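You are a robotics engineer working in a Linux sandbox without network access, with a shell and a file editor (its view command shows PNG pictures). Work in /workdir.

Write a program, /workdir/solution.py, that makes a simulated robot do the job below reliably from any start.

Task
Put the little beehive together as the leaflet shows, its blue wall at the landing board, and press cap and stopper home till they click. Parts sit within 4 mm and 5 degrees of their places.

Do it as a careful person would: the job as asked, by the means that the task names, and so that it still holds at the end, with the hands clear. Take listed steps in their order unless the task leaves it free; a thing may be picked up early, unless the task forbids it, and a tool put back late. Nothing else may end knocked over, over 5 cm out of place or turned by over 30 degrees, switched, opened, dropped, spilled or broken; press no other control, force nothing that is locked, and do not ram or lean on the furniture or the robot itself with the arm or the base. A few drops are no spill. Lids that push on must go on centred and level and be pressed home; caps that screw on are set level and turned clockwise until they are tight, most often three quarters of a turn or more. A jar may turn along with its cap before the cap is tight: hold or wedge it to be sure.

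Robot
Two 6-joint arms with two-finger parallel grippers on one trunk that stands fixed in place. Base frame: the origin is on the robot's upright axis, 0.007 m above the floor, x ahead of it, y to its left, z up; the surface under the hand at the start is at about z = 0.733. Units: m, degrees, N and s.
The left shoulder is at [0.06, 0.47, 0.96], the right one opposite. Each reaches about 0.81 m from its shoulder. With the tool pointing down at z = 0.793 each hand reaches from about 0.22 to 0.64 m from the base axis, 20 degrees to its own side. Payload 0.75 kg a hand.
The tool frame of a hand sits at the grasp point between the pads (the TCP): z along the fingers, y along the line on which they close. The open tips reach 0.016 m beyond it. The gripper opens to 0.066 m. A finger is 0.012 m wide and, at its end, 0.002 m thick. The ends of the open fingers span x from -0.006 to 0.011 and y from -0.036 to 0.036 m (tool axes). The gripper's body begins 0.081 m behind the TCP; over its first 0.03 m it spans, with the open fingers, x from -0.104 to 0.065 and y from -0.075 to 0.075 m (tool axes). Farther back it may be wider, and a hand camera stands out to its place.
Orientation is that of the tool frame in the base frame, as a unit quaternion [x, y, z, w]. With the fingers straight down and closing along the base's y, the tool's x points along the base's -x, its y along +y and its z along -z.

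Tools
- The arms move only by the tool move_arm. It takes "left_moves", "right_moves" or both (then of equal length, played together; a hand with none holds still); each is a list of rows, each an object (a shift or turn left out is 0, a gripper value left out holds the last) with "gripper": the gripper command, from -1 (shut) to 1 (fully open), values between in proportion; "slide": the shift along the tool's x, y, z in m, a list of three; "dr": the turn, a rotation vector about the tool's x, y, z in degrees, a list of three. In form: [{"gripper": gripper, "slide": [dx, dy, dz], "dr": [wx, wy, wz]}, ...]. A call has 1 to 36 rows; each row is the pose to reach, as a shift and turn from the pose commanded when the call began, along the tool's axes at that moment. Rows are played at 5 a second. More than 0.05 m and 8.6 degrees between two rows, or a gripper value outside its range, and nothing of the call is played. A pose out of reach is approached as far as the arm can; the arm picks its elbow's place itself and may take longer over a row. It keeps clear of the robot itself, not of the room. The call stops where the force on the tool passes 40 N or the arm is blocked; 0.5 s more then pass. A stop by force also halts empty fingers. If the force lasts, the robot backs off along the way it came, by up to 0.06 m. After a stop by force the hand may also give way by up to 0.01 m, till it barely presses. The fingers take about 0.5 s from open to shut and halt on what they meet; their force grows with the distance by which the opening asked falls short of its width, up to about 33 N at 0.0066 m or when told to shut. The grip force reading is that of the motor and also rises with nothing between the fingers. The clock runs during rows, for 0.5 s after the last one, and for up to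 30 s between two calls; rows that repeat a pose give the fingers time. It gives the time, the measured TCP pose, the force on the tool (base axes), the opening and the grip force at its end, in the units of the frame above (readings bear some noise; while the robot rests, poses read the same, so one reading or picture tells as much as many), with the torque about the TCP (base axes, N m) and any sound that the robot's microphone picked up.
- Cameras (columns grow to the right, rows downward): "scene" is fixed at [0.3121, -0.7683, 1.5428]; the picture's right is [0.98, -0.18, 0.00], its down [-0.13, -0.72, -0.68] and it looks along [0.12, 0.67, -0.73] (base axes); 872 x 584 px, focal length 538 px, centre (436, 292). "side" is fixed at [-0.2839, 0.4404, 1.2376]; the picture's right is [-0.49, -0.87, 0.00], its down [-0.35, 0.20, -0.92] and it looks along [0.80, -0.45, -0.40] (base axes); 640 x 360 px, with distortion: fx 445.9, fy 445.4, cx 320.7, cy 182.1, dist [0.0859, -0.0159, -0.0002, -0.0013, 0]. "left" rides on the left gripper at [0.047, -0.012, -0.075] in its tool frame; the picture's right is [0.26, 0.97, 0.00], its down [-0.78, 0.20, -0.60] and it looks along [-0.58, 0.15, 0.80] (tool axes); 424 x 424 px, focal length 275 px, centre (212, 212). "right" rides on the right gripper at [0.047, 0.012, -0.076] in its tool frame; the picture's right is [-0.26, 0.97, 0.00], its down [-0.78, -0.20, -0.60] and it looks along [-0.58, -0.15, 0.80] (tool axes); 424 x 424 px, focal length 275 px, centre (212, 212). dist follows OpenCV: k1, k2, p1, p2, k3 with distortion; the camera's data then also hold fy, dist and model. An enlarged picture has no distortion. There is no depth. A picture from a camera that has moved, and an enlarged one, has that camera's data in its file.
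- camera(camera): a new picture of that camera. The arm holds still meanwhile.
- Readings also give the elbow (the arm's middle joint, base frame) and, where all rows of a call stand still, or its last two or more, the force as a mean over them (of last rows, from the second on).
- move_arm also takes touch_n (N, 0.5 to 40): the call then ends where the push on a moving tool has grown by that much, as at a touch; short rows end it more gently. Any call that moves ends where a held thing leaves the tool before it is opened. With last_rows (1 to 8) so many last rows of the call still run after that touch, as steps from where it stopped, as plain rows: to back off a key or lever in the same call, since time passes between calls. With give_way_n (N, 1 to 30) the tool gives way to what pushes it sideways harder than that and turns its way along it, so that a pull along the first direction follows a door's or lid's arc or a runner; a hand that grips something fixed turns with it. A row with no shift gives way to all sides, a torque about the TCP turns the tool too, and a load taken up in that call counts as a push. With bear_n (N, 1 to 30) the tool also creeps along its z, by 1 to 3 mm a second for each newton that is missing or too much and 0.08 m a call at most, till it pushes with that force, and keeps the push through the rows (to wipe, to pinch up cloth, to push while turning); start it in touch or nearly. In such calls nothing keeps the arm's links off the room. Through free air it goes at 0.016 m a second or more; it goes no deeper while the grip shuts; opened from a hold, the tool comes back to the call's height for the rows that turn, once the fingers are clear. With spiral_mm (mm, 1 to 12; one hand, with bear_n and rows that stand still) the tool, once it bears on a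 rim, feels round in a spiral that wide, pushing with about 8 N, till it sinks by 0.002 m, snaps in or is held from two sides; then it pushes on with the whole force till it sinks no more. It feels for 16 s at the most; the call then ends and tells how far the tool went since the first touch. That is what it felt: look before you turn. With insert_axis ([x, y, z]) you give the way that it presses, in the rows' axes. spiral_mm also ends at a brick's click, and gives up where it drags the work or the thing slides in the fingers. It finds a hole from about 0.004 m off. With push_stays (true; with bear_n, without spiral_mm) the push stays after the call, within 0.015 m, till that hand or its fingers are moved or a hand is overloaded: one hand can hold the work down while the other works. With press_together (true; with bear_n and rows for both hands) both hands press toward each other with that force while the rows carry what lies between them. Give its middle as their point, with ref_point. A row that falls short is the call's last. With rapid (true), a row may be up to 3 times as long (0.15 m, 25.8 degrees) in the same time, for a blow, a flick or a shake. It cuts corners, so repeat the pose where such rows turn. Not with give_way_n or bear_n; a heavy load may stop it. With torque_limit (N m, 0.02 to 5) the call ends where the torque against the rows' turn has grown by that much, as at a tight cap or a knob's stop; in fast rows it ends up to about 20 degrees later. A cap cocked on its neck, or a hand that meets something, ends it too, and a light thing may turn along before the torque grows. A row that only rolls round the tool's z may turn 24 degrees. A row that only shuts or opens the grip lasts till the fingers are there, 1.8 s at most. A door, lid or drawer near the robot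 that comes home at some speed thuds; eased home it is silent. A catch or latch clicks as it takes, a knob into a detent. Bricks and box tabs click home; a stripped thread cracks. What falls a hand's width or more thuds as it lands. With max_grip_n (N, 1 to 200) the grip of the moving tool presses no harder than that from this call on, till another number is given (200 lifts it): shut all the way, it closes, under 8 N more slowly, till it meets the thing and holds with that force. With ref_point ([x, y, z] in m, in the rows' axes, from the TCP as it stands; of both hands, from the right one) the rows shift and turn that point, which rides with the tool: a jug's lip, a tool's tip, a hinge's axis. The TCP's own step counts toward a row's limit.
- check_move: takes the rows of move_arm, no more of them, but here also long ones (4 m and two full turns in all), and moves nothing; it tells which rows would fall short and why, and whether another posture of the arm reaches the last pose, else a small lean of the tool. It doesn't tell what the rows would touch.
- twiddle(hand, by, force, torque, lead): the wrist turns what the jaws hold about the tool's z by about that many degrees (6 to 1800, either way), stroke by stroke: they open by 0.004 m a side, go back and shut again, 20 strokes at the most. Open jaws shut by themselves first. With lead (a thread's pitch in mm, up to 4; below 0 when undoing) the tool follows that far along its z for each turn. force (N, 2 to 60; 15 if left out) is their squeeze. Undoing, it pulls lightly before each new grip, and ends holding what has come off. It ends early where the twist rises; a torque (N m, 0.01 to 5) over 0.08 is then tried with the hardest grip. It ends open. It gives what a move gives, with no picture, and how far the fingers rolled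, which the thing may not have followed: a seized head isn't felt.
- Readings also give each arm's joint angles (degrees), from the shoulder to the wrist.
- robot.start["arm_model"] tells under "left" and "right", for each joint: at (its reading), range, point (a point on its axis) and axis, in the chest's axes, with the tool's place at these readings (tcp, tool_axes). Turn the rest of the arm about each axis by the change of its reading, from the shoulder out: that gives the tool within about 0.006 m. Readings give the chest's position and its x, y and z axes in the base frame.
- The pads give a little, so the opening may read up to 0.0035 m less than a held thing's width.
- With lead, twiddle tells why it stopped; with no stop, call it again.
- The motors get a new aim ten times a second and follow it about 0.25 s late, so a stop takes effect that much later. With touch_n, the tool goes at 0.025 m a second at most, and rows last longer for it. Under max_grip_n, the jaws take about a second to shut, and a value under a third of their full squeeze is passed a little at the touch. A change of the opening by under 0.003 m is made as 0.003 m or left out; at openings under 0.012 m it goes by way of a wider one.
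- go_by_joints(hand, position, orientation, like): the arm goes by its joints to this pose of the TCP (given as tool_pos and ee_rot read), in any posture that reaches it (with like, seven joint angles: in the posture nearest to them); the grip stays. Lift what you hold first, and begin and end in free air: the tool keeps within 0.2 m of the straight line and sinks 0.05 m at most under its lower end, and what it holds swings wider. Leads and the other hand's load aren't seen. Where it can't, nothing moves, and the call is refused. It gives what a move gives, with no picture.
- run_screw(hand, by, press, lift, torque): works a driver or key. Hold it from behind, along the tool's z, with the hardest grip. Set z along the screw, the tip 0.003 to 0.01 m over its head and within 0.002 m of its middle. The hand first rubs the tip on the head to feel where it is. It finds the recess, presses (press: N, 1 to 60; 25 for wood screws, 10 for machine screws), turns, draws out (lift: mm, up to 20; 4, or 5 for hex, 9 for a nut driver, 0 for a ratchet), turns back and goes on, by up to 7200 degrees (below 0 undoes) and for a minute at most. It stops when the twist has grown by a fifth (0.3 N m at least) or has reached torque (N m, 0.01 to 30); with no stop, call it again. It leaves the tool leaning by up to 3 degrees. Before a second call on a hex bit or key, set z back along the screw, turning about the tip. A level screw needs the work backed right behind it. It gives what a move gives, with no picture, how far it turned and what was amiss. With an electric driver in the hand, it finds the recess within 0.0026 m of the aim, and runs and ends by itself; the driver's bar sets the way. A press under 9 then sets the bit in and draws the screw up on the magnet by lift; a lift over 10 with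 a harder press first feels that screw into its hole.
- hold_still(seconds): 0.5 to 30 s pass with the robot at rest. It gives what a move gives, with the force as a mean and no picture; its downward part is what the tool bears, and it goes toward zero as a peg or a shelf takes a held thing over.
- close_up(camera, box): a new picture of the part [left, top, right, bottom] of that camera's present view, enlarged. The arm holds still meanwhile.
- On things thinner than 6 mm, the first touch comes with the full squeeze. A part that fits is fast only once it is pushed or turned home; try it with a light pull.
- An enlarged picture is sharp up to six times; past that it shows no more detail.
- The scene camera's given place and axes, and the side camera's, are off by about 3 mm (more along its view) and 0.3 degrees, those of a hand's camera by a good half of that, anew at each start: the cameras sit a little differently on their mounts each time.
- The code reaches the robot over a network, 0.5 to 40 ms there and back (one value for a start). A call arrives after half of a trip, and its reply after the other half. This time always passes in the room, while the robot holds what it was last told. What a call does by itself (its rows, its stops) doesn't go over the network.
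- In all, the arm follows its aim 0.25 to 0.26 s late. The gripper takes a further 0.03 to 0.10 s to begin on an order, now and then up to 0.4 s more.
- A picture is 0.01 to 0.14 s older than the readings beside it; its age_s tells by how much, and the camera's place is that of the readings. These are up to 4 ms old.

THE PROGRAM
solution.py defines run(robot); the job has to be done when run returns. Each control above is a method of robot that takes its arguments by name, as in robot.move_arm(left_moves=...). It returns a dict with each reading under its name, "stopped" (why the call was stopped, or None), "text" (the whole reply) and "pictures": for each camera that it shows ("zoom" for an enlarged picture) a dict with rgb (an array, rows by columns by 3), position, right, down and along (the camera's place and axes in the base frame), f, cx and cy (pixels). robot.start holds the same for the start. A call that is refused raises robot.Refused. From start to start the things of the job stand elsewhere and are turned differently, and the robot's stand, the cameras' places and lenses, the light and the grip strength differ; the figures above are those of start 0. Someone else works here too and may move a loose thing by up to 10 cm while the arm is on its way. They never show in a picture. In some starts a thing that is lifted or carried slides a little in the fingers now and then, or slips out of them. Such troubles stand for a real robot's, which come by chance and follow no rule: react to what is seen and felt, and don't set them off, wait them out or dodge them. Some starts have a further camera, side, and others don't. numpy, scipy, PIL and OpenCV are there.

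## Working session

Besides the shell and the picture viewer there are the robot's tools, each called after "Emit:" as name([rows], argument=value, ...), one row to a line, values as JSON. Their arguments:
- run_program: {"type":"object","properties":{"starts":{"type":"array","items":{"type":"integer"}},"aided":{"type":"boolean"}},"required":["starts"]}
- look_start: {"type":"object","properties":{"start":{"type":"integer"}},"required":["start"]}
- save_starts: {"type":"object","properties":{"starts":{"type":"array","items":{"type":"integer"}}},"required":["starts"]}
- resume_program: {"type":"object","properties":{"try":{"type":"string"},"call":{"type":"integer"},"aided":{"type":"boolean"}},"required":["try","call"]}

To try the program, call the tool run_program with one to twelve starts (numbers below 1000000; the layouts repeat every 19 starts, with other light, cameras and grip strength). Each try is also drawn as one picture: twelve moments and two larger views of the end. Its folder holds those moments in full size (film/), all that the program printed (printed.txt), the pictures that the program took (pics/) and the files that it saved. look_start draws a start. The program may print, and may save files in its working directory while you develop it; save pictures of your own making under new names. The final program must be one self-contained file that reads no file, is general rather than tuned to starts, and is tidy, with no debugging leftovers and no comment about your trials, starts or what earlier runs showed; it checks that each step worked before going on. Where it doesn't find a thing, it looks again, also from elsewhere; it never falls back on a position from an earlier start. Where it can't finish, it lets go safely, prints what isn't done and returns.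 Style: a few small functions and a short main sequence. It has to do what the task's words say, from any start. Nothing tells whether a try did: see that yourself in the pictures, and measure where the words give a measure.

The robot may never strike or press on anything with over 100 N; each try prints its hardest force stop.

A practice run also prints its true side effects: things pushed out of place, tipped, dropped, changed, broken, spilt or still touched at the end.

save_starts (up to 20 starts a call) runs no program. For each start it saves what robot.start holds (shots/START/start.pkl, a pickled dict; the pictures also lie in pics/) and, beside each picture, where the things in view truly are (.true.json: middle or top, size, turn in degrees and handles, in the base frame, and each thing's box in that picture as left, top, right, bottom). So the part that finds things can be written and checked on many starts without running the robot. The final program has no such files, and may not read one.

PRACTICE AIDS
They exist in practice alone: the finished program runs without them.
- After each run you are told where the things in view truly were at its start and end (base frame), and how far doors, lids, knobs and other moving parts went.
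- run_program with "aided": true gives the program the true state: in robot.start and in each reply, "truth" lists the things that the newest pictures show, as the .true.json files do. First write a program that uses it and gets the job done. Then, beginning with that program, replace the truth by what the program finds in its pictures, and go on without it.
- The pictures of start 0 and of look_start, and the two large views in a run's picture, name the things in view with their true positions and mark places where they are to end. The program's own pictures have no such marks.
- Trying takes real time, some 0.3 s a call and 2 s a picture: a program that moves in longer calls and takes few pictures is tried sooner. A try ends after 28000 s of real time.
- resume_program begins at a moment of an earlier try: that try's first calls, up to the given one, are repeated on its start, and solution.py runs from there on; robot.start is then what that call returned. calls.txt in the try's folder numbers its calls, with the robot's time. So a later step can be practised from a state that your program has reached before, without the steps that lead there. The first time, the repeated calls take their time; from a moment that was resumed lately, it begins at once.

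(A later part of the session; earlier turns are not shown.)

```bash
cd /workdir && cat src/b_parts.py src/f_bench.py src/g_ways.py
```

```text
# ---------------------------------------------------------------- the parts (millimetres)

COLOURS = {  # brightness against the mat, log(red / green), log(blue / green), and their spreads
    "mat": (0.0, -0.10, -0.27, 0.5, 0.06, 0.08), "oak": (-0.1, 0.35, -0.50, 0.4, 0.08, 0.17),
    "pine": (0.3, 0.23, -0.40, 0.4, 0.07, 0.13), "blue": (-0.1, -0.22, 0.05, 0.4, 0.14, 0.11),
    "white": (0.4, 0.07, -0.13, 0.4, 0.07, 0.10), "brown": (-0.6, 0.31, -0.30, 0.35, 0.11, 0.12),
    "yellow": (0.0, 0.23, -1.15, 0.6, 0.14, 0.42), "green": (-0.1, -0.42, -0.42, 0.4, 0.18, 0.16),
    "red": (-0.3, 0.95, -0.18, 0.5, 0.40, 0.15), "pink": (0.1, 0.58, 0.11, 0.5, 0.20, 0.10),
    "zinc": (0.3, 0.03, -0.04, 0.45, 0.08, 0.12), "black": (-1.0, 0.06, -0.06, 0.5, 0.10, 0.16),
    "mesh": (-0.1, 0.08, -0.12, 0.8, 0.08, 0.10), "hole": (-0.9, 0.05, -0.35, 0.6, 0.16, 0.25),
    "robot": (-0.7, 0.07, -0.10, 0.5, 0.08, 0.10),
}
PAINTS, HUES = list(COLOURS), np.float32(list(COLOURS.values()))
SIGNS = list(itertools.product((-1, 1), (-1, 1)))


def floor_shape():
    solids = [box(115, 77, (16, 30), "oak"), box(50, (-104, -77), (22, 30), "oak")]
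    solids += [box((80 * s, 110 * s), 77, (0, 16), "oak") for s in (-1, 1)]
    post = (((92.9, 115), (54.9, 77)), ((87, 115), (68.2, 77)), ((106.2, 115), (49, 77)), ((87, 95.8), (49, 57.8)))
    solids += [box(np.multiply(x, sx), np.multiply(y, sy), (30, 135), "oak", 1.5) for sx, sy in SIGNS for x, y in post]
    return Shape(solids)


def long_wall_shape(paint, rail_top):
    """The notched ledge is on the +y side, the rails for a slide on the -y side."""
    solids = [box(92.5, 5, (0, 105), paint), box(86, (5, 13), (78.3, 86.8), "pine")]
    solids += [box((max(x - 7.5, -86), min(x + 7.5, 86)), (5, 13), (86.8, 93.6), "pine", 2)
               for x in 35 * (np.arange(6) - 2.5)]
    for s in (-1, 1):
        solids += [box((22.4 * s, 28.4 * s), (-13, -5), (20, rail_top), "zinc"),
                   box((17 * s, 28.4 * s), (-13, -9), (20, rail_top), "zinc")]
    return Shape(solids)


def frame_shape():
    bars = [box(7.9, (40 * s, 46 * s), (0, 76.4), "pine") for s in (-1, 1)]
    return Shape([box(9.5, 56.5, (76.4, 85), "pine"), box(7.9, 46, (0, 6), "pine"), box(1.5, 40, (6, 76.4), "yellow"), *bars])


def feeder_shape():
    solids = [box(12, 46, (0, 3), "black")]
    for s in (-1, 1):
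        solids += [box((9.5 * s, 12 * s), 46, (0, 85), "black"), box(12, (43 * s, 46 * s), (0, 85), "black"),
                   box(9.4, (46 * s, 56.5 * s), (76.4, 85), "black")]
    return Shape(solids)


def slide_shape(paint, *openings):
    return Shape([box(22, (-3, 0), (0, 80), paint), box(7.5, (-17.6, -3), (64, 79.7), paint),
                  *(box(x, (-3.02, 0.02), z, look) for x, z, look in openings)])


SHAPES = {
    "floor": floor_shape(),
    "blue wall": long_wall_shape("blue", 48),
    "white wall": long_wall_shape("white", 55),
    "end wall": Shape([box(54.5, 5, (0, 105), "pine", 1.5)]),
    "yellow slide": slide_shape("yellow", *((12, (z, z + 4), "hole") for z in (4, 10, 16))),
    "green slide": slide_shape("green", (15, (11, 47), "mesh")),
    "feeder": feeder_shape(),
    "slab": Shape([box(7.6, 39, (0, 76), "white", 2)]),
    "frame": frame_shape(),
    "crown board": Shape([box(95, 48, (0, 4.7), "pine"), box(86, 57, (0, 4.7), "pine"),
                          box((13.2, 26.6), 25.7, (4.7, 22.7), "brown", 1),
                          disc(7, (4, 4.72), "mat", -17.5), disc(9.1, (4, 4.72), "mat", 70)]),
    "cage": Shape([disc(6.4, (0, 51.5), "yellow", taper=1.3), disc(13.1, (51.5, 62.3), "yellow"), disc(5.9, (62.3, 70), "yellow")]),
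    "stopper": Shape([disc(8.8, (0, 4.7), "red", taper=1.1), disc(12.5, (4.7, 17.2), "red", bevel=1)]),
    "cap": Shape([disc(10.6, (0, 14), "pink", bevel=1)]),
    "roof": Shape([box(126, 88, (44.5, 47.5), "zinc"), box(123.3, 85.4, (0, 44.5), "blue"),
                   box(39.5, 7.6, (47.5, 67.3), "brown", 1)]),
    "wall rack": Shape([box(x, y, (0, 20), "brown") for x, y in (
        (105.2, (-82.4, 65)), (105.2, (-103.4, -94)), ((55.3, 105.2), (-94, -82.4)), ((-105.2, -55.3), (-94, -82.4)))]),
    "holder": Shape([box(100, 24.5, (0, 25.5), "brown"), box((62.5, 77.5), 7.5, (20, 25.52), "hole"),
                     *(box((x - 23, x + 23), 2.3, (20, 25.52), "hole") for x in (-68, 2))]),
    "frame rack": Shape([box((-244.3, 18), 58, (0, 20), "brown")]),
}
STANDS = ("floor", "wall rack", "frame rack", "holder")
HIVE = Shape([box(115, 82, (0, 135), "oak")])
STOCK = {
    "wall rack": [("white wall", shift(0, 50.1, 6)), ("blue wall", shift(0, 0, 6)),
                  ("end wall", shift(0, -46.3, 6)), ("end wall", shift(0, -88.2, 6))],
    "frame rack": [("slab", shift(0, 0, 6)), *(("frame", shift(-93.1 - 44.1 * k, 0, 6)) for k in range(4))],
}
SLOTS = {  # where else parts may be stowed
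    "frame rack": [("feeder", shift(-46, 0, 6))],
    "holder": [*(("cage", shift(x, 0, 6)) for x in (-70, 70)),
               *((name, shift(x, 0, 6) @ turn("z", yaw) @ shift(y=1.5))
                 for name in ("yellow slide", "green slide") for x in (-68, 0, 68) for yaw in (0, 180))],
}
LONG_WALL_PINCHES = [("y", 10, grid((-70, -35, 0, 35, 70), 0, 95) + grid((-78, 78), 0, (20, 60)))]
SLIDE_PINCHES = [("x", 15, grid(0, (-9, -12.5), 72)), ("x", 44, grid(0, -5.5, (45, 68)) + grid(0, -2.5, 74) + grid(0, -1.5, (12, 40))),
                 ("y", 3, grid((-15, 15), -1.5, (27, 54))), ("z", 15.7, grid(0, -9, 72))]
PINCHES = {  # the axis along which the fingers close, the width between them and the points between their tips
    "floor": [(axis, 28, grid((-101, 101), (-63, 63), 118)) for axis in "xy"],
    "wall rack": [("y", 9.4, grid((-40, 0, 40), -98.7, 11))],
    "blue wall": LONG_WALL_PINCHES, "white wall": LONG_WALL_PINCHES,
    "end wall": [("y", 10, grid((-40, -20, 0, 20, 40), 0, 90) + grid((-42, 42), 0, (24, 55)))],
    "yellow slide": SLIDE_PINCHES, "green slide": SLIDE_PINCHES,
    "feeder": [("x", 24, grid(0, (-34, -17, 0, 17, 34), 78) + grid(0, (-34, 34), (14, 45)))],
    "slab": [("x", 15.2, grid(0, (-27, -13, 0, 13, 27), 67.5) + grid(0, (-27, 27), (12, 38)))],
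    "frame": [("x", 19, grid(0, (-40, -20, 0, 20, 40), 77)), ("x", 15.8, grid(0, (-39, 39), (12, 45)))],
    "crown board": [("x", 13.4, grid(19.9, (-15, 0, 15), 12)), ("z", 4.7, grid((-60, -10), (-44, 44), 2.35))],
    "cage": [("round", 26.2, grid(0, 0, 57)), ("round", 12.8, grid(0, 0, 25))],
    "stopper": [("round", 25, grid(0, 0, 11))],
    "cap": [("round", 21.2, grid(0, 0, 7))],
    "roof": [("y", 15.2, grid((-28, -14, 0, 14, 28), 0, 55))],
}
HEFT = {"floor": 0, "blue wall": 1.2, "white wall": 1.2, "end wall": 0.7, "feeder": 0.7, "slab": 1.0, "frame": 0.5,
        "crown board": 0.7, "roof": 3.0}  # newtons; the other parts weigh next to nothing
# ---------------------------------------------------------------- what stands where

TRUNK = Body("trunk", Shape([box((-220, 185), 625, (700, 835), "robot")]), np.eye(4))
TABLE = Shape([box((0, 1200), 1200, (-150, 0), "mat")])

CELL = 4 * MM
GROUND = np.moveaxis(np.mgrid[0:300, -250:250, 0:1][..., 0], 0, -1) * CELL


def cells(points):
    """The rows and columns of points on the map of the table."""
    index = np.rint((points[..., :2] - GROUND[0, 0, :2]) / CELL).astype(np.int32)
    return tuple(np.moveaxis(np.clip(index, 0, np.array(GROUND.shape[:2], np.int32) - 1), -1, 0))


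def footprint(shape, poses):
    """A map of what the shape covers at any of these poses."""
    covered = np.zeros(GROUND.shape[:2], np.uint8)
    for T in poses:
        cv2.fillConvexPoly(covered, cv2.convexHull(np.column_stack(cells(apply(T, shape.corners))[::-1])), 1)
    return covered > 0


def distances(covered):
    """A map of the distance to the covered cells in millimetres, negative within them."""
    away = lambda area: cv2.distanceTransform(np.uint8(~area), cv2.DIST_L2, 5) * CELL / MM
    return away(covered) - away(~covered)


def astray(support):
    """Whether pictures that should show a body fail to."""
    share, count = support
    return count > 30 and share < 0.09


def racked(body):
    """Whether this is a wall in its rack, where it may lean either way."""
    return isinstance(body.base, Body) and body.base.name == "wall rack"


def leaning(wall, degrees):
    """The pose of a wall that leans so far in its pocket of the rack."""
    seat = min((wall.base.T @ T for _, T in STOCK["wall rack"]), key=lambda T: apart(T, wall.T)[0])
    return seat @ shift(z=7) @ turn("x", degrees) @ shift(z=-7)


def lean_of(wall):
    return rotvec((inv(leaning(wall, 0)) @ wall.T)[:3, :3])[0] / DEG


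class Bench:
    """The robot, its cameras and all that is known of the things on the table."""

    def __init__(self, robot):
        self.robot, self.side = robot, "scene"
        self.arms = [Arm(robot, "left"), Arm(robot, "right")]
        self.lens = View(robot.start["pictures"]["scene"])
        self.table = Body("table", TABLE, shift(z=742))
        self.bodies, self.lost, self.random = [], [], np.random.default_rng(0)
        self.mat, self.rim = np.zeros(GROUND.shape[:2], bool), np.zeros((1, 2), np.int32)

    def named(self, name):
        return [body for body in self.bodies if body.name == name]

    @property
    def floor(self):
        if not self.named("floor"):
            raise Trouble("the hive's floor is not to be seen")
        return self.named("floor")[0]

    def other(self, arm):
        return self.arms[arm is self.arms[0]]

    def resting(self, *left_out):
        return [body for body in self.bodies if body.base not in self.arms and body not in left_out]

    def loose(self):
        """The parts that lie by themselves on the table."""
        return [body for body in self.bodies if not body.base and body.name not in STANDS]

    def obstacles(self, *left_out):
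        return [TRUNK, self.table, *self.resting(*left_out)]

    def group(self, base):
        return [base, *(body for body in self.bodies if body.base is base)]

    def lose(self, body):
        """Forgets where a body is, with all that it bears."""
        body.base = None
        self.lost.append(self.group(body))
        self.bodies = [other for other in self.bodies if other not in self.lost[-1]]

    def shoot(self, owner, points=None):
        """A new picture by an arm's camera or by the fixed one, enlarged to the points if any are given."""
        lens = owner.lens
        if points is None:
            return View(self.robot.camera(camera=owner.side)["pictures"][owner.side], lens.T, self.limbs())
        pixels = np.clip(lens.project(points)[0], 0, lens.size)
        half = lens.size / 2 * np.clip(((np.ptp(pixels, axis=0) + 30) / lens.size).max(), 0.17, 0.95)
        middle = np.clip((pixels.min(0) + pixels.max(0)) / 2, half, lens.size - half)
        frame = [int(round(v)) for v in (*(middle - half), *(middle + half))]
        return View(self.robot.close_up(camera=owner.side, box=frame)["pictures"]["zoom"], lens.T, self.limbs())

    def leeway(self, body, scale=1.0):
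        """The play of a body on what bears it."""
        if body.base in self.arms:
            hand = body.base.T
            return Play([body], spread((2, 0.7, 2), (3, 3, 1), hand) * scale, apply(hand, PINCH * MM))
        if body.base:
            lean = 0.7 if body.base.name == "floor" else 2
            return Play([body], spread(0.7, (lean, lean, 0.7)) * scale, body.T[:3, 3])
        if body.T[2, 2] < 0.99:
            return Play([body], spread((2, 2, 1), 2) * scale, body.middle)
        return Play(self.group(body), spread((1.2, 1.2, 0.4 / np.sqrt(scale)), (0, 0, 0.06 / body.shape.radius)) * scale)

    def limbs(self):
        return [limb for arm in self.arms for limb in arm.bodies()]

    def glance(self, owner):
        """A wide view, its camera set right by the known things in it."""
        view = self.shoot(owner)
        if owner is not self:
            play = owner.play([view, *self.group(owner)[1:]])
            fit([view], self.resting(), [play], self.group(owner)[1:], (70, 36, 14, 6))
            owner.learn(play)
        return view

    def chart(self, view):
        """Notes where a view shows the bare mat."""
        pixels, depth = view.project(GROUND + self.table.T[:3, 3])
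        bare = (view.paints(pixels)[..., 0] > 0.3) & view.shows(pixels) & (depth > 0.1)
        self.mat |= cv2.medianBlur(np.uint8(bare), 7) > 0
        patches = cv2.findContours(np.uint8(self.mat), cv2.RETR_EXTERNAL, cv2.CHAIN_APPROX_SIMPLE)[0]
        self.rim = cv2.convexHull(max(patches, key=cv2.contourArea, default=self.rim))

    def mat_room(self):
        """A map of the distance to where the table ends, or to where something stands that is no part of the job."""
        reach = cv2.getStructuringElement(cv2.MORPH_ELLIPSE, (35, 35))
        return distances(cv2.morphologyEx(np.uint8(self.mat), cv2.MORPH_CLOSE, reach) == 0)

    def on_table(self, point):
        return cv2.pointPolygonTest(self.rim, np.float32(cells(point)[::-1]), True) * CELL > -35 * MM

    def cameras_on(self, points):
        """The cameras that have a free sight of some of these points."""
        points = np.vstack([points, (points + points.mean(0)) / 2, points.mean(0)])
        for owner in (*self.arms, self):
            pixels, depth = owner.lens.project(points)
            if (owner.lens.shows(pixels) & (depth < trace(owner.lens, pixels, self.limbs())[0])).mean() > 0.15:
                yield owner

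    def refit(self, views, part, guesses, scale):
        """Fits a body from each of several guessed poses; keeps the best fit and gives its play."""
        shown = [part, *(body for body in self.group(part)[1:] if not racked(body))]
        hidden, found = [body for body in self.bodies if body not in shown], []
        for T in guesses:
            move(self.group(part), T)
            play = self.leeway(part, scale)
            share, count = fit(views, shown, [play], hidden, (int(40 * scale), 30, 12))[part]
            found.append((share * count / (count + 20), part.T, play))
        _, T, play = max(found, key=first)
        move(self.group(part), T)
        return play

    def look(self, part, points=None, scale=1.0, guesses=()):
        """Sets hands and bodies right by new pictures, enlarged on the part or the points; gives their support."""
        points = part.corners if points is None else points
        hidden = lambda shown: [body for body in self.bodies if body not in shown]
        views, plays, still = [], {}, self.resting()
        for owner in self.cameras_on(points):
            new = [self.shoot(owner, points)]
            if owner is self:
                plays[owner] = Play(new, spread(2, 0.15), points.mean(0))
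            else:
                new = [self.shoot(owner)] + new if owner.moved else new
                plays[owner] = owner.play(new + self.group(owner)[1:])
            fit(new[:1], still, [plays[owner]], hidden(still), (16, 6))
            views += new
        if not views:
            return {body: (0.0, 0) for body in self.bodies}
        grounds = [self.leeway(body) for body in still if not body.base and body is not part]
        firm = [body for body in still if not racked(body)]
        fit(views, firm, grounds, hidden(firm), (8,), 9)
        own = self.refit(views, part, guesses or [part.T], scale)
        support = fit(views, self.bodies, [own, *plays.values(), *grounds], limits=(8,))
        for wall in filter(racked, still):
            if support[wall][0] < 0.28 and support[wall][1] > 60:
                self.refit(views, wall, [wall.T, *(leaning(wall, degrees) for degrees in (-8, 0, 8))], 1)
        support = fit(views, self.bodies, [own, *plays.values(), *grounds], limits=(5,))
        for arm in self.arms:
            if arm in plays:
                arm.learn(plays[arm])
            if arm.held:
                arm.hold = inv(arm.held.T) @ arm.T
        return support
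# ---------------------------------------------------------------- ways through free air

def joint_way(arm, start, end):
    """Postures from one to another, a row apart, easing in and out."""
    T = forward(arm.shoulder, np.linspace(start, end, 7))[0]
    rows = int(6 * max(max(mm / 28, degrees / 5.5) for mm, degrees in map(apart, T, T[1:]))) + 2
    share = np.cumsum(np.minimum(np.minimum(np.arange(rows), np.arange(rows)[::-1]) + 1, 3))
    return start + np.outer(share / share[-1], end - start)


def clearance(bench, arm, postures, gap=None, left_out=()):
    """The room that an arm and its load have at each posture."""
    balls = arm.balls(postures, gap)
    return np.minimum(room(balls, bench.obstacles(*left_out)), room_between(balls, bench.other(arm).balls()))


def detours(random):
    """Ways to leave a tool pose: up or back at first, then at random."""
    for up, back in ((0, 0), (50, 0), (0, 60), (120, 0), (80, 80), (-60, 0)):
        yield 0, lambda T: shift(z=up) @ T @ shift(z=-back)
    for _ in range(250):
        twist = spread(45, 14) @ random.normal(size=6) * random.uniform(0.2, 1.5)
        yield random.random(), lambda T: shift(z=25) @ nudged(T, twist) @ shift(z=-15)


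def free_way(arm, start, end, clear, random):
    """Postures that link two others by clear stretches, grown from both ends."""
    outs, ins = [[start]], [[end]]
    for share, leave in detours(random):
        for ways, opposite in ((outs, ins), (ins, outs)):
            way = ways[int(share * len(ways))]
            q = backward(arm.shoulder, leave(forward(arm.shoulder, way[-1])[0]))
            if not np.allclose(q, way[-1]):
                if not (np.isfinite(strain(q)) and clear(way[-1], q)):
                    continue
                ways.append(way := [*way, q])
            for rest in sorted(opposite, key=lambda other: np.abs(other[-1] - q).sum())[:4]:
                if clear(q, rest[-1]):
                    whole = way + rest[::-1] if ways is outs else rest + way[::-1]
                    for k in range(len(whole) - 2, 0, -1):
                        if clear(whole[k - 1], whole[k + 1]):
                            del whole[k]
                    return whole[1:]
    raise Trouble(f"the {arm.side} arm has no free way")


def travel(bench, arm, T, gap=None):
    """Takes a hand to a pose by a way that keeps clear of everything."""
    start, end = backward(arm.shoulder, np.array([arm.T, T]))
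    at_ends = np.r_[clearance(bench, arm, start[None]), clearance(bench, arm, end[None])]

    def clear(a, b):
        postures = np.linspace(a, b, 2 * len(joint_way(arm, a, b)))
        gone = np.linalg.norm(forward(arm.shoulder, postures)[0][:, None, :3, 3] - [arm.T[:3, 3], T[:3, 3]], axis=2)
        return (clearance(bench, arm, postures) > np.minimum((at_ends - 3 * MM + 0.06 * gone).min(1), 22 * MM)).all()

    stations = [arm.q, *(arm.joints_for(forward(arm.shoulder, q)[0]) for q in free_way(arm, start, end, clear, bench.random))]
    arm.follow(np.vstack([joint_way(arm, a, b) for a, b in zip(stations, stations[1:])]), gap)


def park(bench, arm):
    """Folds an arm out of the way, its camera facing the middle of the table; a load stays over the table."""
    posture = np.array([-22, 12, 72, 0, 85, 0] if arm.held else [-66 * np.sign(arm.shoulder[1]), -25, 115, 0, 72, 0]) * DEG
    if np.abs(arm.q - posture).max() > 10 * DEG:
        travel(bench, arm, forward(arm.shoulder, posture)[0])
```

```bash
cd /workdir && cat src/i_grasps.py src/j_handling.py
```

```text
# ---------------------------------------------------------------- choosing grasps

LIFT, HOVER = 24, 12
HAND_OVER_COST = 3.0
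CLOSING = {"x": [turn("z", 90)], "y": [np.eye(4)], "z": [turn("x", 90)], "round": [turn("z", a) for a in range(0, 180, 30)]}


class Grasps:
    """All the ways to pinch a shape: tool poses in its frame, with the widths between the fingers."""

    def __init__(self, shape, pinches):
        options = [(shift(*point) @ axes, turn("y", tilt) @ turn("z", flip) @ shift(*-PINCH), width)
                   for axis, width, points in pinches for point in points for axes in CLOSING[axis]
                   for tilt in range(0, 360, 15) for flip in (0, 180) if axis != "round" or 90 <= tilt <= 270]
        at, tool, width = map(np.array, zip(*options))
        self.model = Body("model", shape, np.eye(4))
        free = self.fits(at @ tool, width)
        self.at, self.tool, self.width = at[free], tool[free], width[free]
        self.T = self.at @ self.tool

    def fits(self, tools, widths):
        return room(placed(tools, hand_balls(widths + 4)), [self.model]) > 0.4 * MM

    def askew(self, degrees):
        """The same grasps with the fingers leaning against the faces that they pinch."""
        tools = self.tool.copy()
        tools[:, 1, 3] -= 6 * MM * tools[:, 2, 2] * np.sin(degrees * DEG)
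        return self.at @ turn("x", degrees) @ tools

    @functools.cache
    def spans(self, degrees):
        """The widths that leaning fingers have to get round; infinite where they would reach too deep."""
        spans = np.full(len(self.T), np.inf)
        for extra in range(15, -1, -3):
            spans = np.where(self.fits(self.askew(degrees), self.width + extra), self.width + extra, spans)
        return spans

    def beside(self, hold, width):
        """The cost of each grasp as a second one, while another hand has this hold."""
        coarse = np.r_[0, 1, 5, 8, 11, 13:22, 22, 23, 27, 30, 33, 35:len(hand_balls(0))]
        if not hasattr(self, "balls"):
            self.balls = placed(self.T, hand_balls(self.width + 12)[:, coarse]).astype(np.float32)
        gap = room_between(placed(hold, hand_balls(width + 12)[coarse]).astype(np.float32), self.balls) / MM
        facing = np.maximum(-self.T[:, :3, 2] @ hold[:3, 2], 0)
        return np.where(gap > 6, (np.maximum(18 - gap, 0) / 9) ** 2 + 2 * facing ** 2, np.inf)

    def pairs(self):
        return np.array([self.beside(T, width) for T, width in zip(self.T, self.width)])


@functools.cache
def grasps_of(name):
    return Grasps(SHAPES[name], PINCHES[name])


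def twist_cost(part, holds, tools):
    """How hard its weight twists a part between the fingers."""
    lever = (inv(holds) @ np.r_[part.shape.middle, 1])[..., :3] - PINCH * MM
    torque = np.cross(lever, tools[..., 2, :3]) * HEFT.get(part.name, 0.15)
    return ((torque / [0.12, 0.05, 0.12]) ** 2).sum(-1)


def miss_cost(part):
    """The cost of each grasp for being like one that has failed on this part."""
    holds = grasps_of(part.name).T
    return sum(5 * np.exp(-(((holds - miss) * [1.5, 1.5, 1.5, 40]) ** 2).sum((1, 2))) for miss in part.misses)


def nearness_cost(balls, bodies):
    """The cost of each set of balls for coming near the bodies."""
    spare = room(balls * [1, 1, 1, 1.1], bodies, 8 * MM) / MM
    return np.where(spare > -1.5, ((8 - spare) / 4.5) ** 2, np.inf)


def tightness(bench, arm, part, tools, gaps):
    """The cost of stacks of tool poses (way point, grasp): for strain, and for coming near other things."""
    q = backward(arm.shoulder, tools)
    cost = strain(q).max(0) + np.where(np.ptp(q, axis=0).max(1) < 80 * DEG, 0, np.inf)
    k = np.nonzero(np.isfinite(cost))[0]
    if len(k):
        hands = hand_balls(gaps[k])
        balls = np.array([arm_balls(arm.shoulder, postures[k], hands) for postures in q])
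        cost[k] += nearness_cost(balls, bench.obstacles(part)).max(0)
    return cost


def leans(part):
    """By how much the fingers may lean against the faces that they pinch, each with its cost."""
    if racked(part):  # a wall that is cocked in its pocket would lift the rack along
        return [(degrees, (degrees / 10) ** 2) for degrees in sorted(range(-21, 22, 3), key=abs) if abs(lean_of(part) + degrees) < 10.5]
    most = 35 if part.name in ("wall rack", "roof") else 10
    return [(degrees, (degrees / 8) ** 2) for degrees in sorted(range(-most, most + 1, 5), key=abs)]


def pick_costs(bench, arm, part, lift=LIFT, options=None):
    """For each grasp the cost of taking the part with it, and by how much the fingers have to lean."""
    grasps = grasps_of(part.name)
    cost, lean = np.full(len(grasps.T), np.inf), np.zeros(len(grasps.T))
    for degrees, price in options or leans(part):
        k = np.nonzero((cost > price + 2) & (grasps.spans(degrees) < 60))[0]
        tools = part.T @ grasps.askew(degrees)[k]
        way = np.array([tools, tools @ shift(z=-20), tools @ shift(z=-50), shift(z=lift) @ tools])
        new = tightness(bench, arm, part, way, grasps.spans(degrees)[k] + 8) + price
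        new += twist_cost(part, grasps.T[k], tools) * (lift > 0) + 0.5 * (1 + tools[:, 2, 2])
        lean[k], cost[k] = np.where(new < cost[k], degrees, lean[k]), np.minimum(new, cost[k])
    return cost + miss_cost(part), lean


def least_pick_cost(bench, part):
    return min(pick_costs(bench, arm, part)[0].min() for arm in bench.arms)


def slant_cost(part, holds, seat):
    """How ill these holds suit pushing the part straight down into its seat."""
    tools = seat @ holds
    aside = (tools @ np.r_[PINCH * MM, 1])[:, :2] - apply(seat, part.shape.middle)[:2]
    return 6 * (1 + tools[:, 2, 2]) + (aside ** 2).sum(1) / (25 * MM) ** 2 + twist_cost(part, holds, tools)


def place_costs(bench, arm, part, place, holds, widths):
    """For each hold the cost of setting the part in its place, and the best of the place's equal seats."""
    costs = []
    for seat in place.poses():
        tools = shift(z=place.drop) @ seat @ holds
        cost = slant_cost(part, holds, seat) * (1 if place.base else 0.2)
        k = np.nonzero(cost < 12)[0]
        rise = place.entry - place.drop
        way = np.array([tools, tools @ shift(z=-30), shift(z=rise / 2) @ tools, shift(z=rise + HOVER) @ tools,
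                        shift(z=place.entry + HOVER) @ seat @ place.stand_off @ holds])
        cost[cost >= 12] = np.inf
        cost[k] += tightness(bench, arm, part, way[:, k], widths[k] + 5)
        costs.append(cost)
    return np.min(costs, 0), np.argmin(costs, 0)


def onward_costs(bench, part, place, hand_overs):
    """For each arm and grasp the cost of getting the part to its place with at most so many hand-overs."""
    grasps = grasps_of(part.name)
    direct = {arm: place_costs(bench, arm, part, place, grasps.T, grasps.width)[0] for arm in bench.arms}
    costs = direct
    for _ in range(hand_overs):
        costs = {arm: np.minimum(direct[arm], HAND_OVER_COST + (grasps.pairs + costs[bench.other(arm)]).min(1))
                 for arm in bench.arms}
    return costs


@functools.cache
def meeting_poses():
    """Poses of a tool between the shoulders, high over the table."""
    return np.array([pose(position) @ turn("z", yaw) @ turn("y", 180 - tilt) @ turn("z", roll - yaw)
                     for position in grid((0.33, 0.42, 0.5), (-0.1, 0, 0.1), (0.98, 1.08)) for tilt in (0, 22, 45, 68, 90)
                     for yaw in range(0, 360, 30 if tilt else 360) for roll in range(0, 360, 30)])


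def plan_meeting(bench, giver, onward):
    """The taker's best grasp for a hand-over, with the pose at which the giver holds the part out."""
    part, taker = giver.held, bench.other(giver)
    grasps, best = grasps_of(part.name), (np.inf, None, None)
    giving = strain(backward(giver.shoulder, meeting_poses())) + twist_cost(part, giver.hold, meeting_poses())
    middles = meeting_poses() @ inv(giver.hold) @ np.r_[part.shape.middle, 1]
    giving += np.interp(bench.mat_room()[cells(middles)], (0, 80), (2.5, 0)) + 3 * np.maximum(middles[:, 2] - 0.9, 0)
    tools, giving = meeting_poses()[giving < 6], giving[giving < 6]
    costs = grasps.beside(giver.hold, giver.gap) + onward + miss_cost(part)
    for k in np.argsort(costs)[:40]:
        if costs[k] + 0.5 >= best[0]:
            break
        takes = tools @ inv(giver.hold) @ grasps.T[k]
        q = backward(taker.shoulder, np.array([takes, takes @ shift(z=-55)]))
        total = costs[k] + giving + strain(q).max(0) + twist_cost(part, grasps.T[k], takes)
        total += 0.3 * strain(backward(giver.shoulder, tools @ shift(z=-45))) + 99 * (np.ptp(q, axis=0).max(1) > 1)
        few = np.argsort(total)[:12]
        a = giver.balls(backward(giver.shoulder, tools[few]))
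        b = taker.balls(q[0, few], grasps.width[k])
        free = (room(np.hstack([a, b]), bench.obstacles()) > 0.03) & (room_between(a[:, -12:], b[:, -12:]) > 0.03)
        for j in few[free][:1]:
            best = min(best, (total[j], k, tools[j]), key=first)
    if best[0] > 90:
        raise Trouble(f"the {part.name} cannot be passed to the other hand")
    return best[1:]


class Place:
    """Where a part goes: one of several equal seats, on the hive's floor or on the table.

    Heights over the seat (mm): at entry the part reaches the hive, at mouth the fit gets close, at drop it is let go.
    """

    def __init__(self, name, seats, entry, mouth=0, drop=0, clicks=False):
        self.name, self.seats, self.entry, self.mouth, self.drop, self.clicks = name, seats, entry, mouth, drop, clicks
        self.stand_off = shift(y=-14 * ("slide" in name))  # a slide comes down well clear of its wall
        self.base, self.part = None, None  # the floor that it is on, and the part that has been set in it
        corners = SHAPES[name].corners
        self.feet = corners[np.abs(corners[:, 2] / MM - (76.4 if name in ("feeder", "frame") else 0)) < 1]

    def poses(self):
        return [seat if self.base is None else self.base.T @ seat for seat in self.seats]

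    def holds(self, part):
        """Whether the part sits in one of the seats; a round one may be turned any way."""
        axes = slice(2 if len(self.seats) > 2 else 0, 3)
        return any(np.linalg.norm(apply(seat, part.shape.middle) - part.middle) < 3.6 * MM
                   and np.linalg.norm((seat - part.T)[:3, axes], axis=0).max() < 4.5 * DEG for seat in self.poses())


def ways(count, seat):
    return [seat @ turn("z", 360 * k / count) for k in range(count)]


FRONT, BACK = shift(0, -63, 30), shift(0, 63, 30) @ turn("z", 180)
LEAFLET = [
    Place("white wall", [BACK], 105, 105), Place("blue wall", [FRONT], 105, 105),
    *(Place("end wall", ways(2, shift(x, 0, 30) @ turn("z", 90)), 105, 105) for x in (-101, 101)),
    Place("yellow slide", [FRONT @ shift(y=-5.5)], 48, 48, drop=28),
    Place("green slide", [BACK @ shift(y=-5.5)], 55, 55, drop=35),
    Place("feeder", ways(2, shift(70, 0, 40.4)), 95, 18.6),
    Place("slab", ways(2, shift(70, 0, 43.4)), 82, 82, drop=18),
    *(Place("frame", ways(2, shift(x, 0, 40.4)), 95, 18.6) for x in (-70, 35, -35, 0)),
    Place("crown board", [shift(0, 0, 125.4)], 10, 10),
    Place("cage", ways(12, shift(-17.5, 0, 78.6)), 52, 52),
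    Place("stopper", ways(12, shift(70, 0, 125.4)), 4.7, 4.7, clicks=True),
    Place("cap", ways(12, shift(-17.5, 0, 141)), 8, 8, clicks=True),
    Place("roof", ways(2, shift(0, 0, 121)), 34, 14),
]
# ---------------------------------------------------------------- taking and passing on

def opening(bench, part, tool, width):
    """The finger gap that leaves the most room both inside and outside the fingers."""
    gaps = np.minimum(width + np.arange(5, 28, 2), 66)
    outside = room(placed(tool, hand_balls(gaps)), bench.obstacles(part)) / MM
    return gaps[np.argmax(np.minimum(outside + 1, (gaps - width) / 2) + gaps / 50)]


def confirm(bench, part, points=None, scale=1.0):
    """Looks at a part, and complains if it or a thing near it does not show where it should be."""
    support = bench.look(part, points, scale)
    near = [body for body in bench.resting(part)
            if not body.base and np.linalg.norm(body.middle - part.middle) < body.shape.radius + 0.15]
    for body in (part, *near):
        if astray(support[body]) and astray(bench.look(body, scale=4)[body]):
            raise Trouble(f"the {body.name} is not where it was")


def locate(bench, part, guesses):
    """Finds out which of several guessed poses a part has."""
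    bench.look(part, around(np.vstack([apply(T, part.shape.corners) for T in guesses]), 0), 3, guesses)
    confirm(bench, part, scale=2)


def pinch(bench, arm, part, k, lean=0):
    """Brings the open fingers round a part by one of its grasps, looking on the way, and shuts them."""
    grasps = grasps_of(part.name)
    grasp, width = grasps.askew(lean)[k], grasps.spans(lean)[k]
    gap = opening(bench, part, part.T @ grasp, width)
    part.misses.append(grasp)
    travel(bench, arm, part.T @ grasp @ shift(z=-50), gap)
    confirm(bench, part, scale=3)
    arm.glide(part.T @ grasp @ shift(z=-22))
    confirm(bench, part, around(apply(part.T @ grasp, PINCH * MM), 30))
    arm.settle(part.T @ grasp @ shift(z=-20), [PINCH * MM], (gap - width) / 4 + 0.5, 3)
    arm.glide(part.T @ grasp, 8, free=False)
    if arm.settle(part.T @ grasp, [PINCH * MM], 1.5, 2, free=False) > 4:
        raise Trouble(f"the fingers do not get round the {part.name}")
    arm.grip(0)
    if not max(grasps.width[k] - 4, 0.8) < arm.gap < width + 3:
        arm.grip(gap)
        raise Trouble(f"the fingers missed the {part.name}")
    part.misses.pop()
    if racked(part) and lean:
        slant = lean_of(part) + lean
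        part.T = leaning(part, np.clip(slant, -8, 8))
        arm.glide(part.T @ grasps.askew(slant - lean_of(part))[k], 4, free=False)


def seize(arm, part, k):
    """Notes that the part is now in the hand, with the pinched place squarely between the fingers."""
    at = grasps_of(part.name).at[k]
    A = inv(arm.T) @ part.T @ at
    swing = Rotation.align_vectors([(0, np.sign(A[1, 1]), 0)], [A[:3, 1]])[0].as_rotvec()
    arm.held, arm.hold, part.base = part, at @ inv(nudged(A, np.r_[0, -A[1, 3], 0, swing])), arm


def let_go(bench, arm, part):
    """Opens the fingers as far as there is room, and draws them back."""
    arm.held = None
    arm.grip(opening(bench, part, arm.T, arm.gap + 1))
    arm.glide(arm.T @ shift(z=-32), 10)


def lift_clear(bench, arm, least=LIFT):
    """Raises the hand by at least so much if it can, and on till its load is free of the things about it."""
    tools = np.array([shift(z=height) for height in range(0, 140, 12)]) @ arm.T
    tools = tools[:max(np.isfinite(np.cumsum(strain(backward(arm.shoulder, tools)))).sum(), 3)]
    tools = tools[min(least // 12, len(tools) - 1):]
    spare = room(placed(tools @ inv(arm.hold), arm.held.shape.balls), bench.obstacles(), 7 * MM) if arm.held else 0
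    arm.glide(tools[np.argmax(spare)], 6, free=False)


def take(bench, arm, part, k, lean):
    """Picks a part up with one of its grasps; if what it stood in comes along, it is put back."""
    pinch(bench, arm, part, k, lean)
    base, rest, low = part.base, part.T, arm.T
    seize(arm, part, k)
    lift_clear(bench, arm)
    if base and astray(bench.look(base)[base]):
        arm.glide(low, 4, free=False)
        part.base, part.T, part.misses = base, rest, [*part.misses, arm.hold]
        let_go(bench, arm, part)
        raise Trouble(f"the {part.name} sticks in the {base.name}")
    confirm(bench, part, scale=2)


def hand_over(bench, giver, onward):
    """Passes a part to the other hand, which takes it by the grasp that is best for what follows."""
    part, taker = giver.held, bench.other(giver)
    k, meeting = plan_meeting(bench, giver, onward)
    park(bench, taker)
    travel(bench, giver, meeting)
    pinch(bench, taker, part, k)
    seize(taker, part, k)
    let_go(bench, giver, part)
    park(bench, giver)
    return taker


def fetch(bench, part, place):
    """Gets a part into a hand that can set it in its place."""
    if part.base not in bench.arms:
        confirm(bench, part, scale=3)
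        onward = onward_costs(bench, part, place, 2)
        picks = {arm: pick_costs(bench, arm, part) for arm in bench.arms}
        arm = min(bench.arms, key=lambda arm: (picks[arm][0] + onward[arm]).min())
        costs = picks[arm][0] + onward[arm]
        if not np.isfinite(costs.min()):
            raise Trouble(f"the {part.name} is out of reach")
        park(bench, bench.other(arm))
        take(bench, arm, part, costs.argmin(), picks[arm][1][costs.argmin()])
    for later in (1, 0, 0):
        arm = part.base
        onward = onward_costs(bench, part, place, later)[bench.other(arm)]
        direct = place_costs(bench, arm, part, place, arm.hold[None], np.array([arm.gap]))[0][0]
        if direct <= HAND_OVER_COST + 1 + (grasps_of(part.name).beside(arm.hold, arm.gap) + onward).min():
            break
        hand_over(bench, arm, onward)
    return part.base


# ---------------------------------------------------------------- setting parts in

def put_down(bench, arm, place):
    """Sets the held part on the table."""
    part = arm.held
    seat = place.poses()[place_costs(bench, arm, part, place, arm.hold[None], np.array([arm.gap]))[1][0]]
    travel(bench, arm, shift(z=place.entry + HOVER) @ seat @ arm.hold)
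    confirm(bench, part, scale=3)
    arm.glide(shift(z=-2) @ seat @ arm.hold, 5, free=False)
    part.base, part.T = None, seat
    let_go(bench, arm, part)
    confirm(bench, part, scale=3)


def bear_down(arm, limit):
    """Pushes straight down, ever harder, till there is a click or the force reaches the limit, and eases off again."""
    rest, ordered, J = arm.aim, backward(arm.origin, arm.aim), jacobian(arm.shoulder, arm.q)
    torque = -(J[:3] + np.cross(J[3:].T, arm.T[:3, :3] @ PINCH * MM).T)[2]
    for newtons in range(3, 48, 3):
        if arm.clicked or np.linalg.norm(arm.force) > limit:
            break
        arm.send(line(arm.aim, forward(arm.origin, ordered + newtons * torque / STIFFNESS)[0], 4, 2))
        log('press', newtons, arm.force, arm.T[:3, 3] * 1e3)
    arm.send(line(arm.aim, rest, 10, 4))


def top_of(part):
    """The point of a part's surface straight over its middle."""
    column = np.r_[part.middle, 0] + np.outer(np.arange(60, -60, -0.25) * MM, (0, 0, 1, 0))
    return column[np.argmax(room(column[:, None], [part]) <= 0), :3]


def touch_top(bench, arm, part, attitude):
    """Sets the tips of the shut fingers on top of a part."""
    above = lambda height: shift(z=height) @ pose(top_of(part), attitude) @ shift(*-PINCH)
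    travel(bench, arm, above(25))
    arm.grip(0)
    confirm(bench, part, scale=2)
    arm.settle(above(8), [PINCH * MM], 1.5, 4)
    arm.glide(above(0), 3, free=False)


class Insertion:
    """The way of a held part into the seat that suits the hand best."""

    def __init__(self, bench, arm, place):
        self.bench, self.arm, self.place, self.part = bench, arm, place, arm.held
        self.choice = place_costs(bench, arm, arm.held, place, arm.hold[None], np.array([arm.gap]))[1][0]

    @property
    def seat(self):
        return self.place.poses()[self.choice]

    def tool(self, height):
        return shift(z=height) @ self.seat @ self.arm.hold

    def feet(self):
        """How far the part's feet are from where they belong (mm)."""
        return (apply(self.part.T, self.place.feet) - apply(self.seat, self.place.feet)) / MM

    def approach(self):
        travel(self.bench, self.arm, shift(z=self.place.entry + HOVER) @ self.seat @ self.place.stand_off @ self.arm.hold)
        confirm(self.bench, self.part, scale=3)
        if self.place.entry > self.place.mouth:
            self.arm.settle(self.tool(self.place.entry + 6), apply(inv(self.arm.hold), [(0, 0, 0)]), (1.5, 1.5, 5), 3)

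    def enter(self):
        """Tries the mouth, aiming against each miss, till the part's feet are in."""
        arm, mouth, aim = self.arm, self.place.mouth, np.zeros(2)
        look = lambda: confirm(self.bench, self.part, around(apply(shift(z=mouth) @ self.seat, self.place.feet), 22))
        for attempt in range(8):
            aside = shift(*aim + self.bench.random.normal(size=2) * 0.2 * max(attempt - 2, 0))
            arm.glide(aside @ self.tool(mouth + 5), 10)
            look()
            arm.settle(aside @ self.tool(mouth + 3), apply(inv(arm.hold), self.place.feet), (0.7, 0.7, 2))
            arm.glide(aside @ self.tool(mouth - 8), 3, free=False)
            look()
            log('   mouth', offset(self.seat, self.part.T) * SC, self.feet()[:, 2].max() - mouth, aside[:2, 3] * 1e3)
            if arm.clicked or self.feet()[:, 2].max() < mouth - 3.2:
                return
            aim = np.clip(0.6 * (aim - self.feet()[:, :2].mean(0)), -1.5, 1.5)
        raise Trouble(f"the {self.part.name} does not go in")

    def sink(self):
        """Lowers the part to its seat, or to where it may drop the rest of the way."""
        for beyond in (2, 6, 12):
            self.arm.glide(self.tool(self.place.drop - beyond), 8, free=False)
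            confirm(self.bench, self.part)
            log('   down', offset(self.seat, self.part.T) * SC, self.arm.force)
            if self.arm.clicked or self.feet()[:, 2].mean() < 1.2 * self.place.drop + 3:
                break


def set_in(bench, arm, place):
    """Lowers the held part into its place, presses it home if it is one that clicks, and lets it go."""
    part, way = arm.held, Insertion(bench, arm, place)
    way.approach()
    way.enter()
    way.sink()
    if place.clicks:
        bear_down(arm, 27)
    part.base = place.base
    let_go(bench, arm, part)
    locate(bench, part, [way.seat, *line(way.seat, part.T, 12, 90)])
    if place.clicks and not arm.clicked:
        touch_top(bench, arm, part, arm.T[:3, :3])
        bear_down(arm, 36)
        arm.glide(shift(z=30) @ arm.T)
    log('   SEATED', part.name, (inv(way.seat) @ part.T)[:3, 3] * 1e3, offset(way.seat, part.T)[3:] / DEG, arm.clicked)
    if not place.holds(part) or place.clicks and not arm.clicked:
        raise Trouble(f"the {part.name} does not sit right")
```

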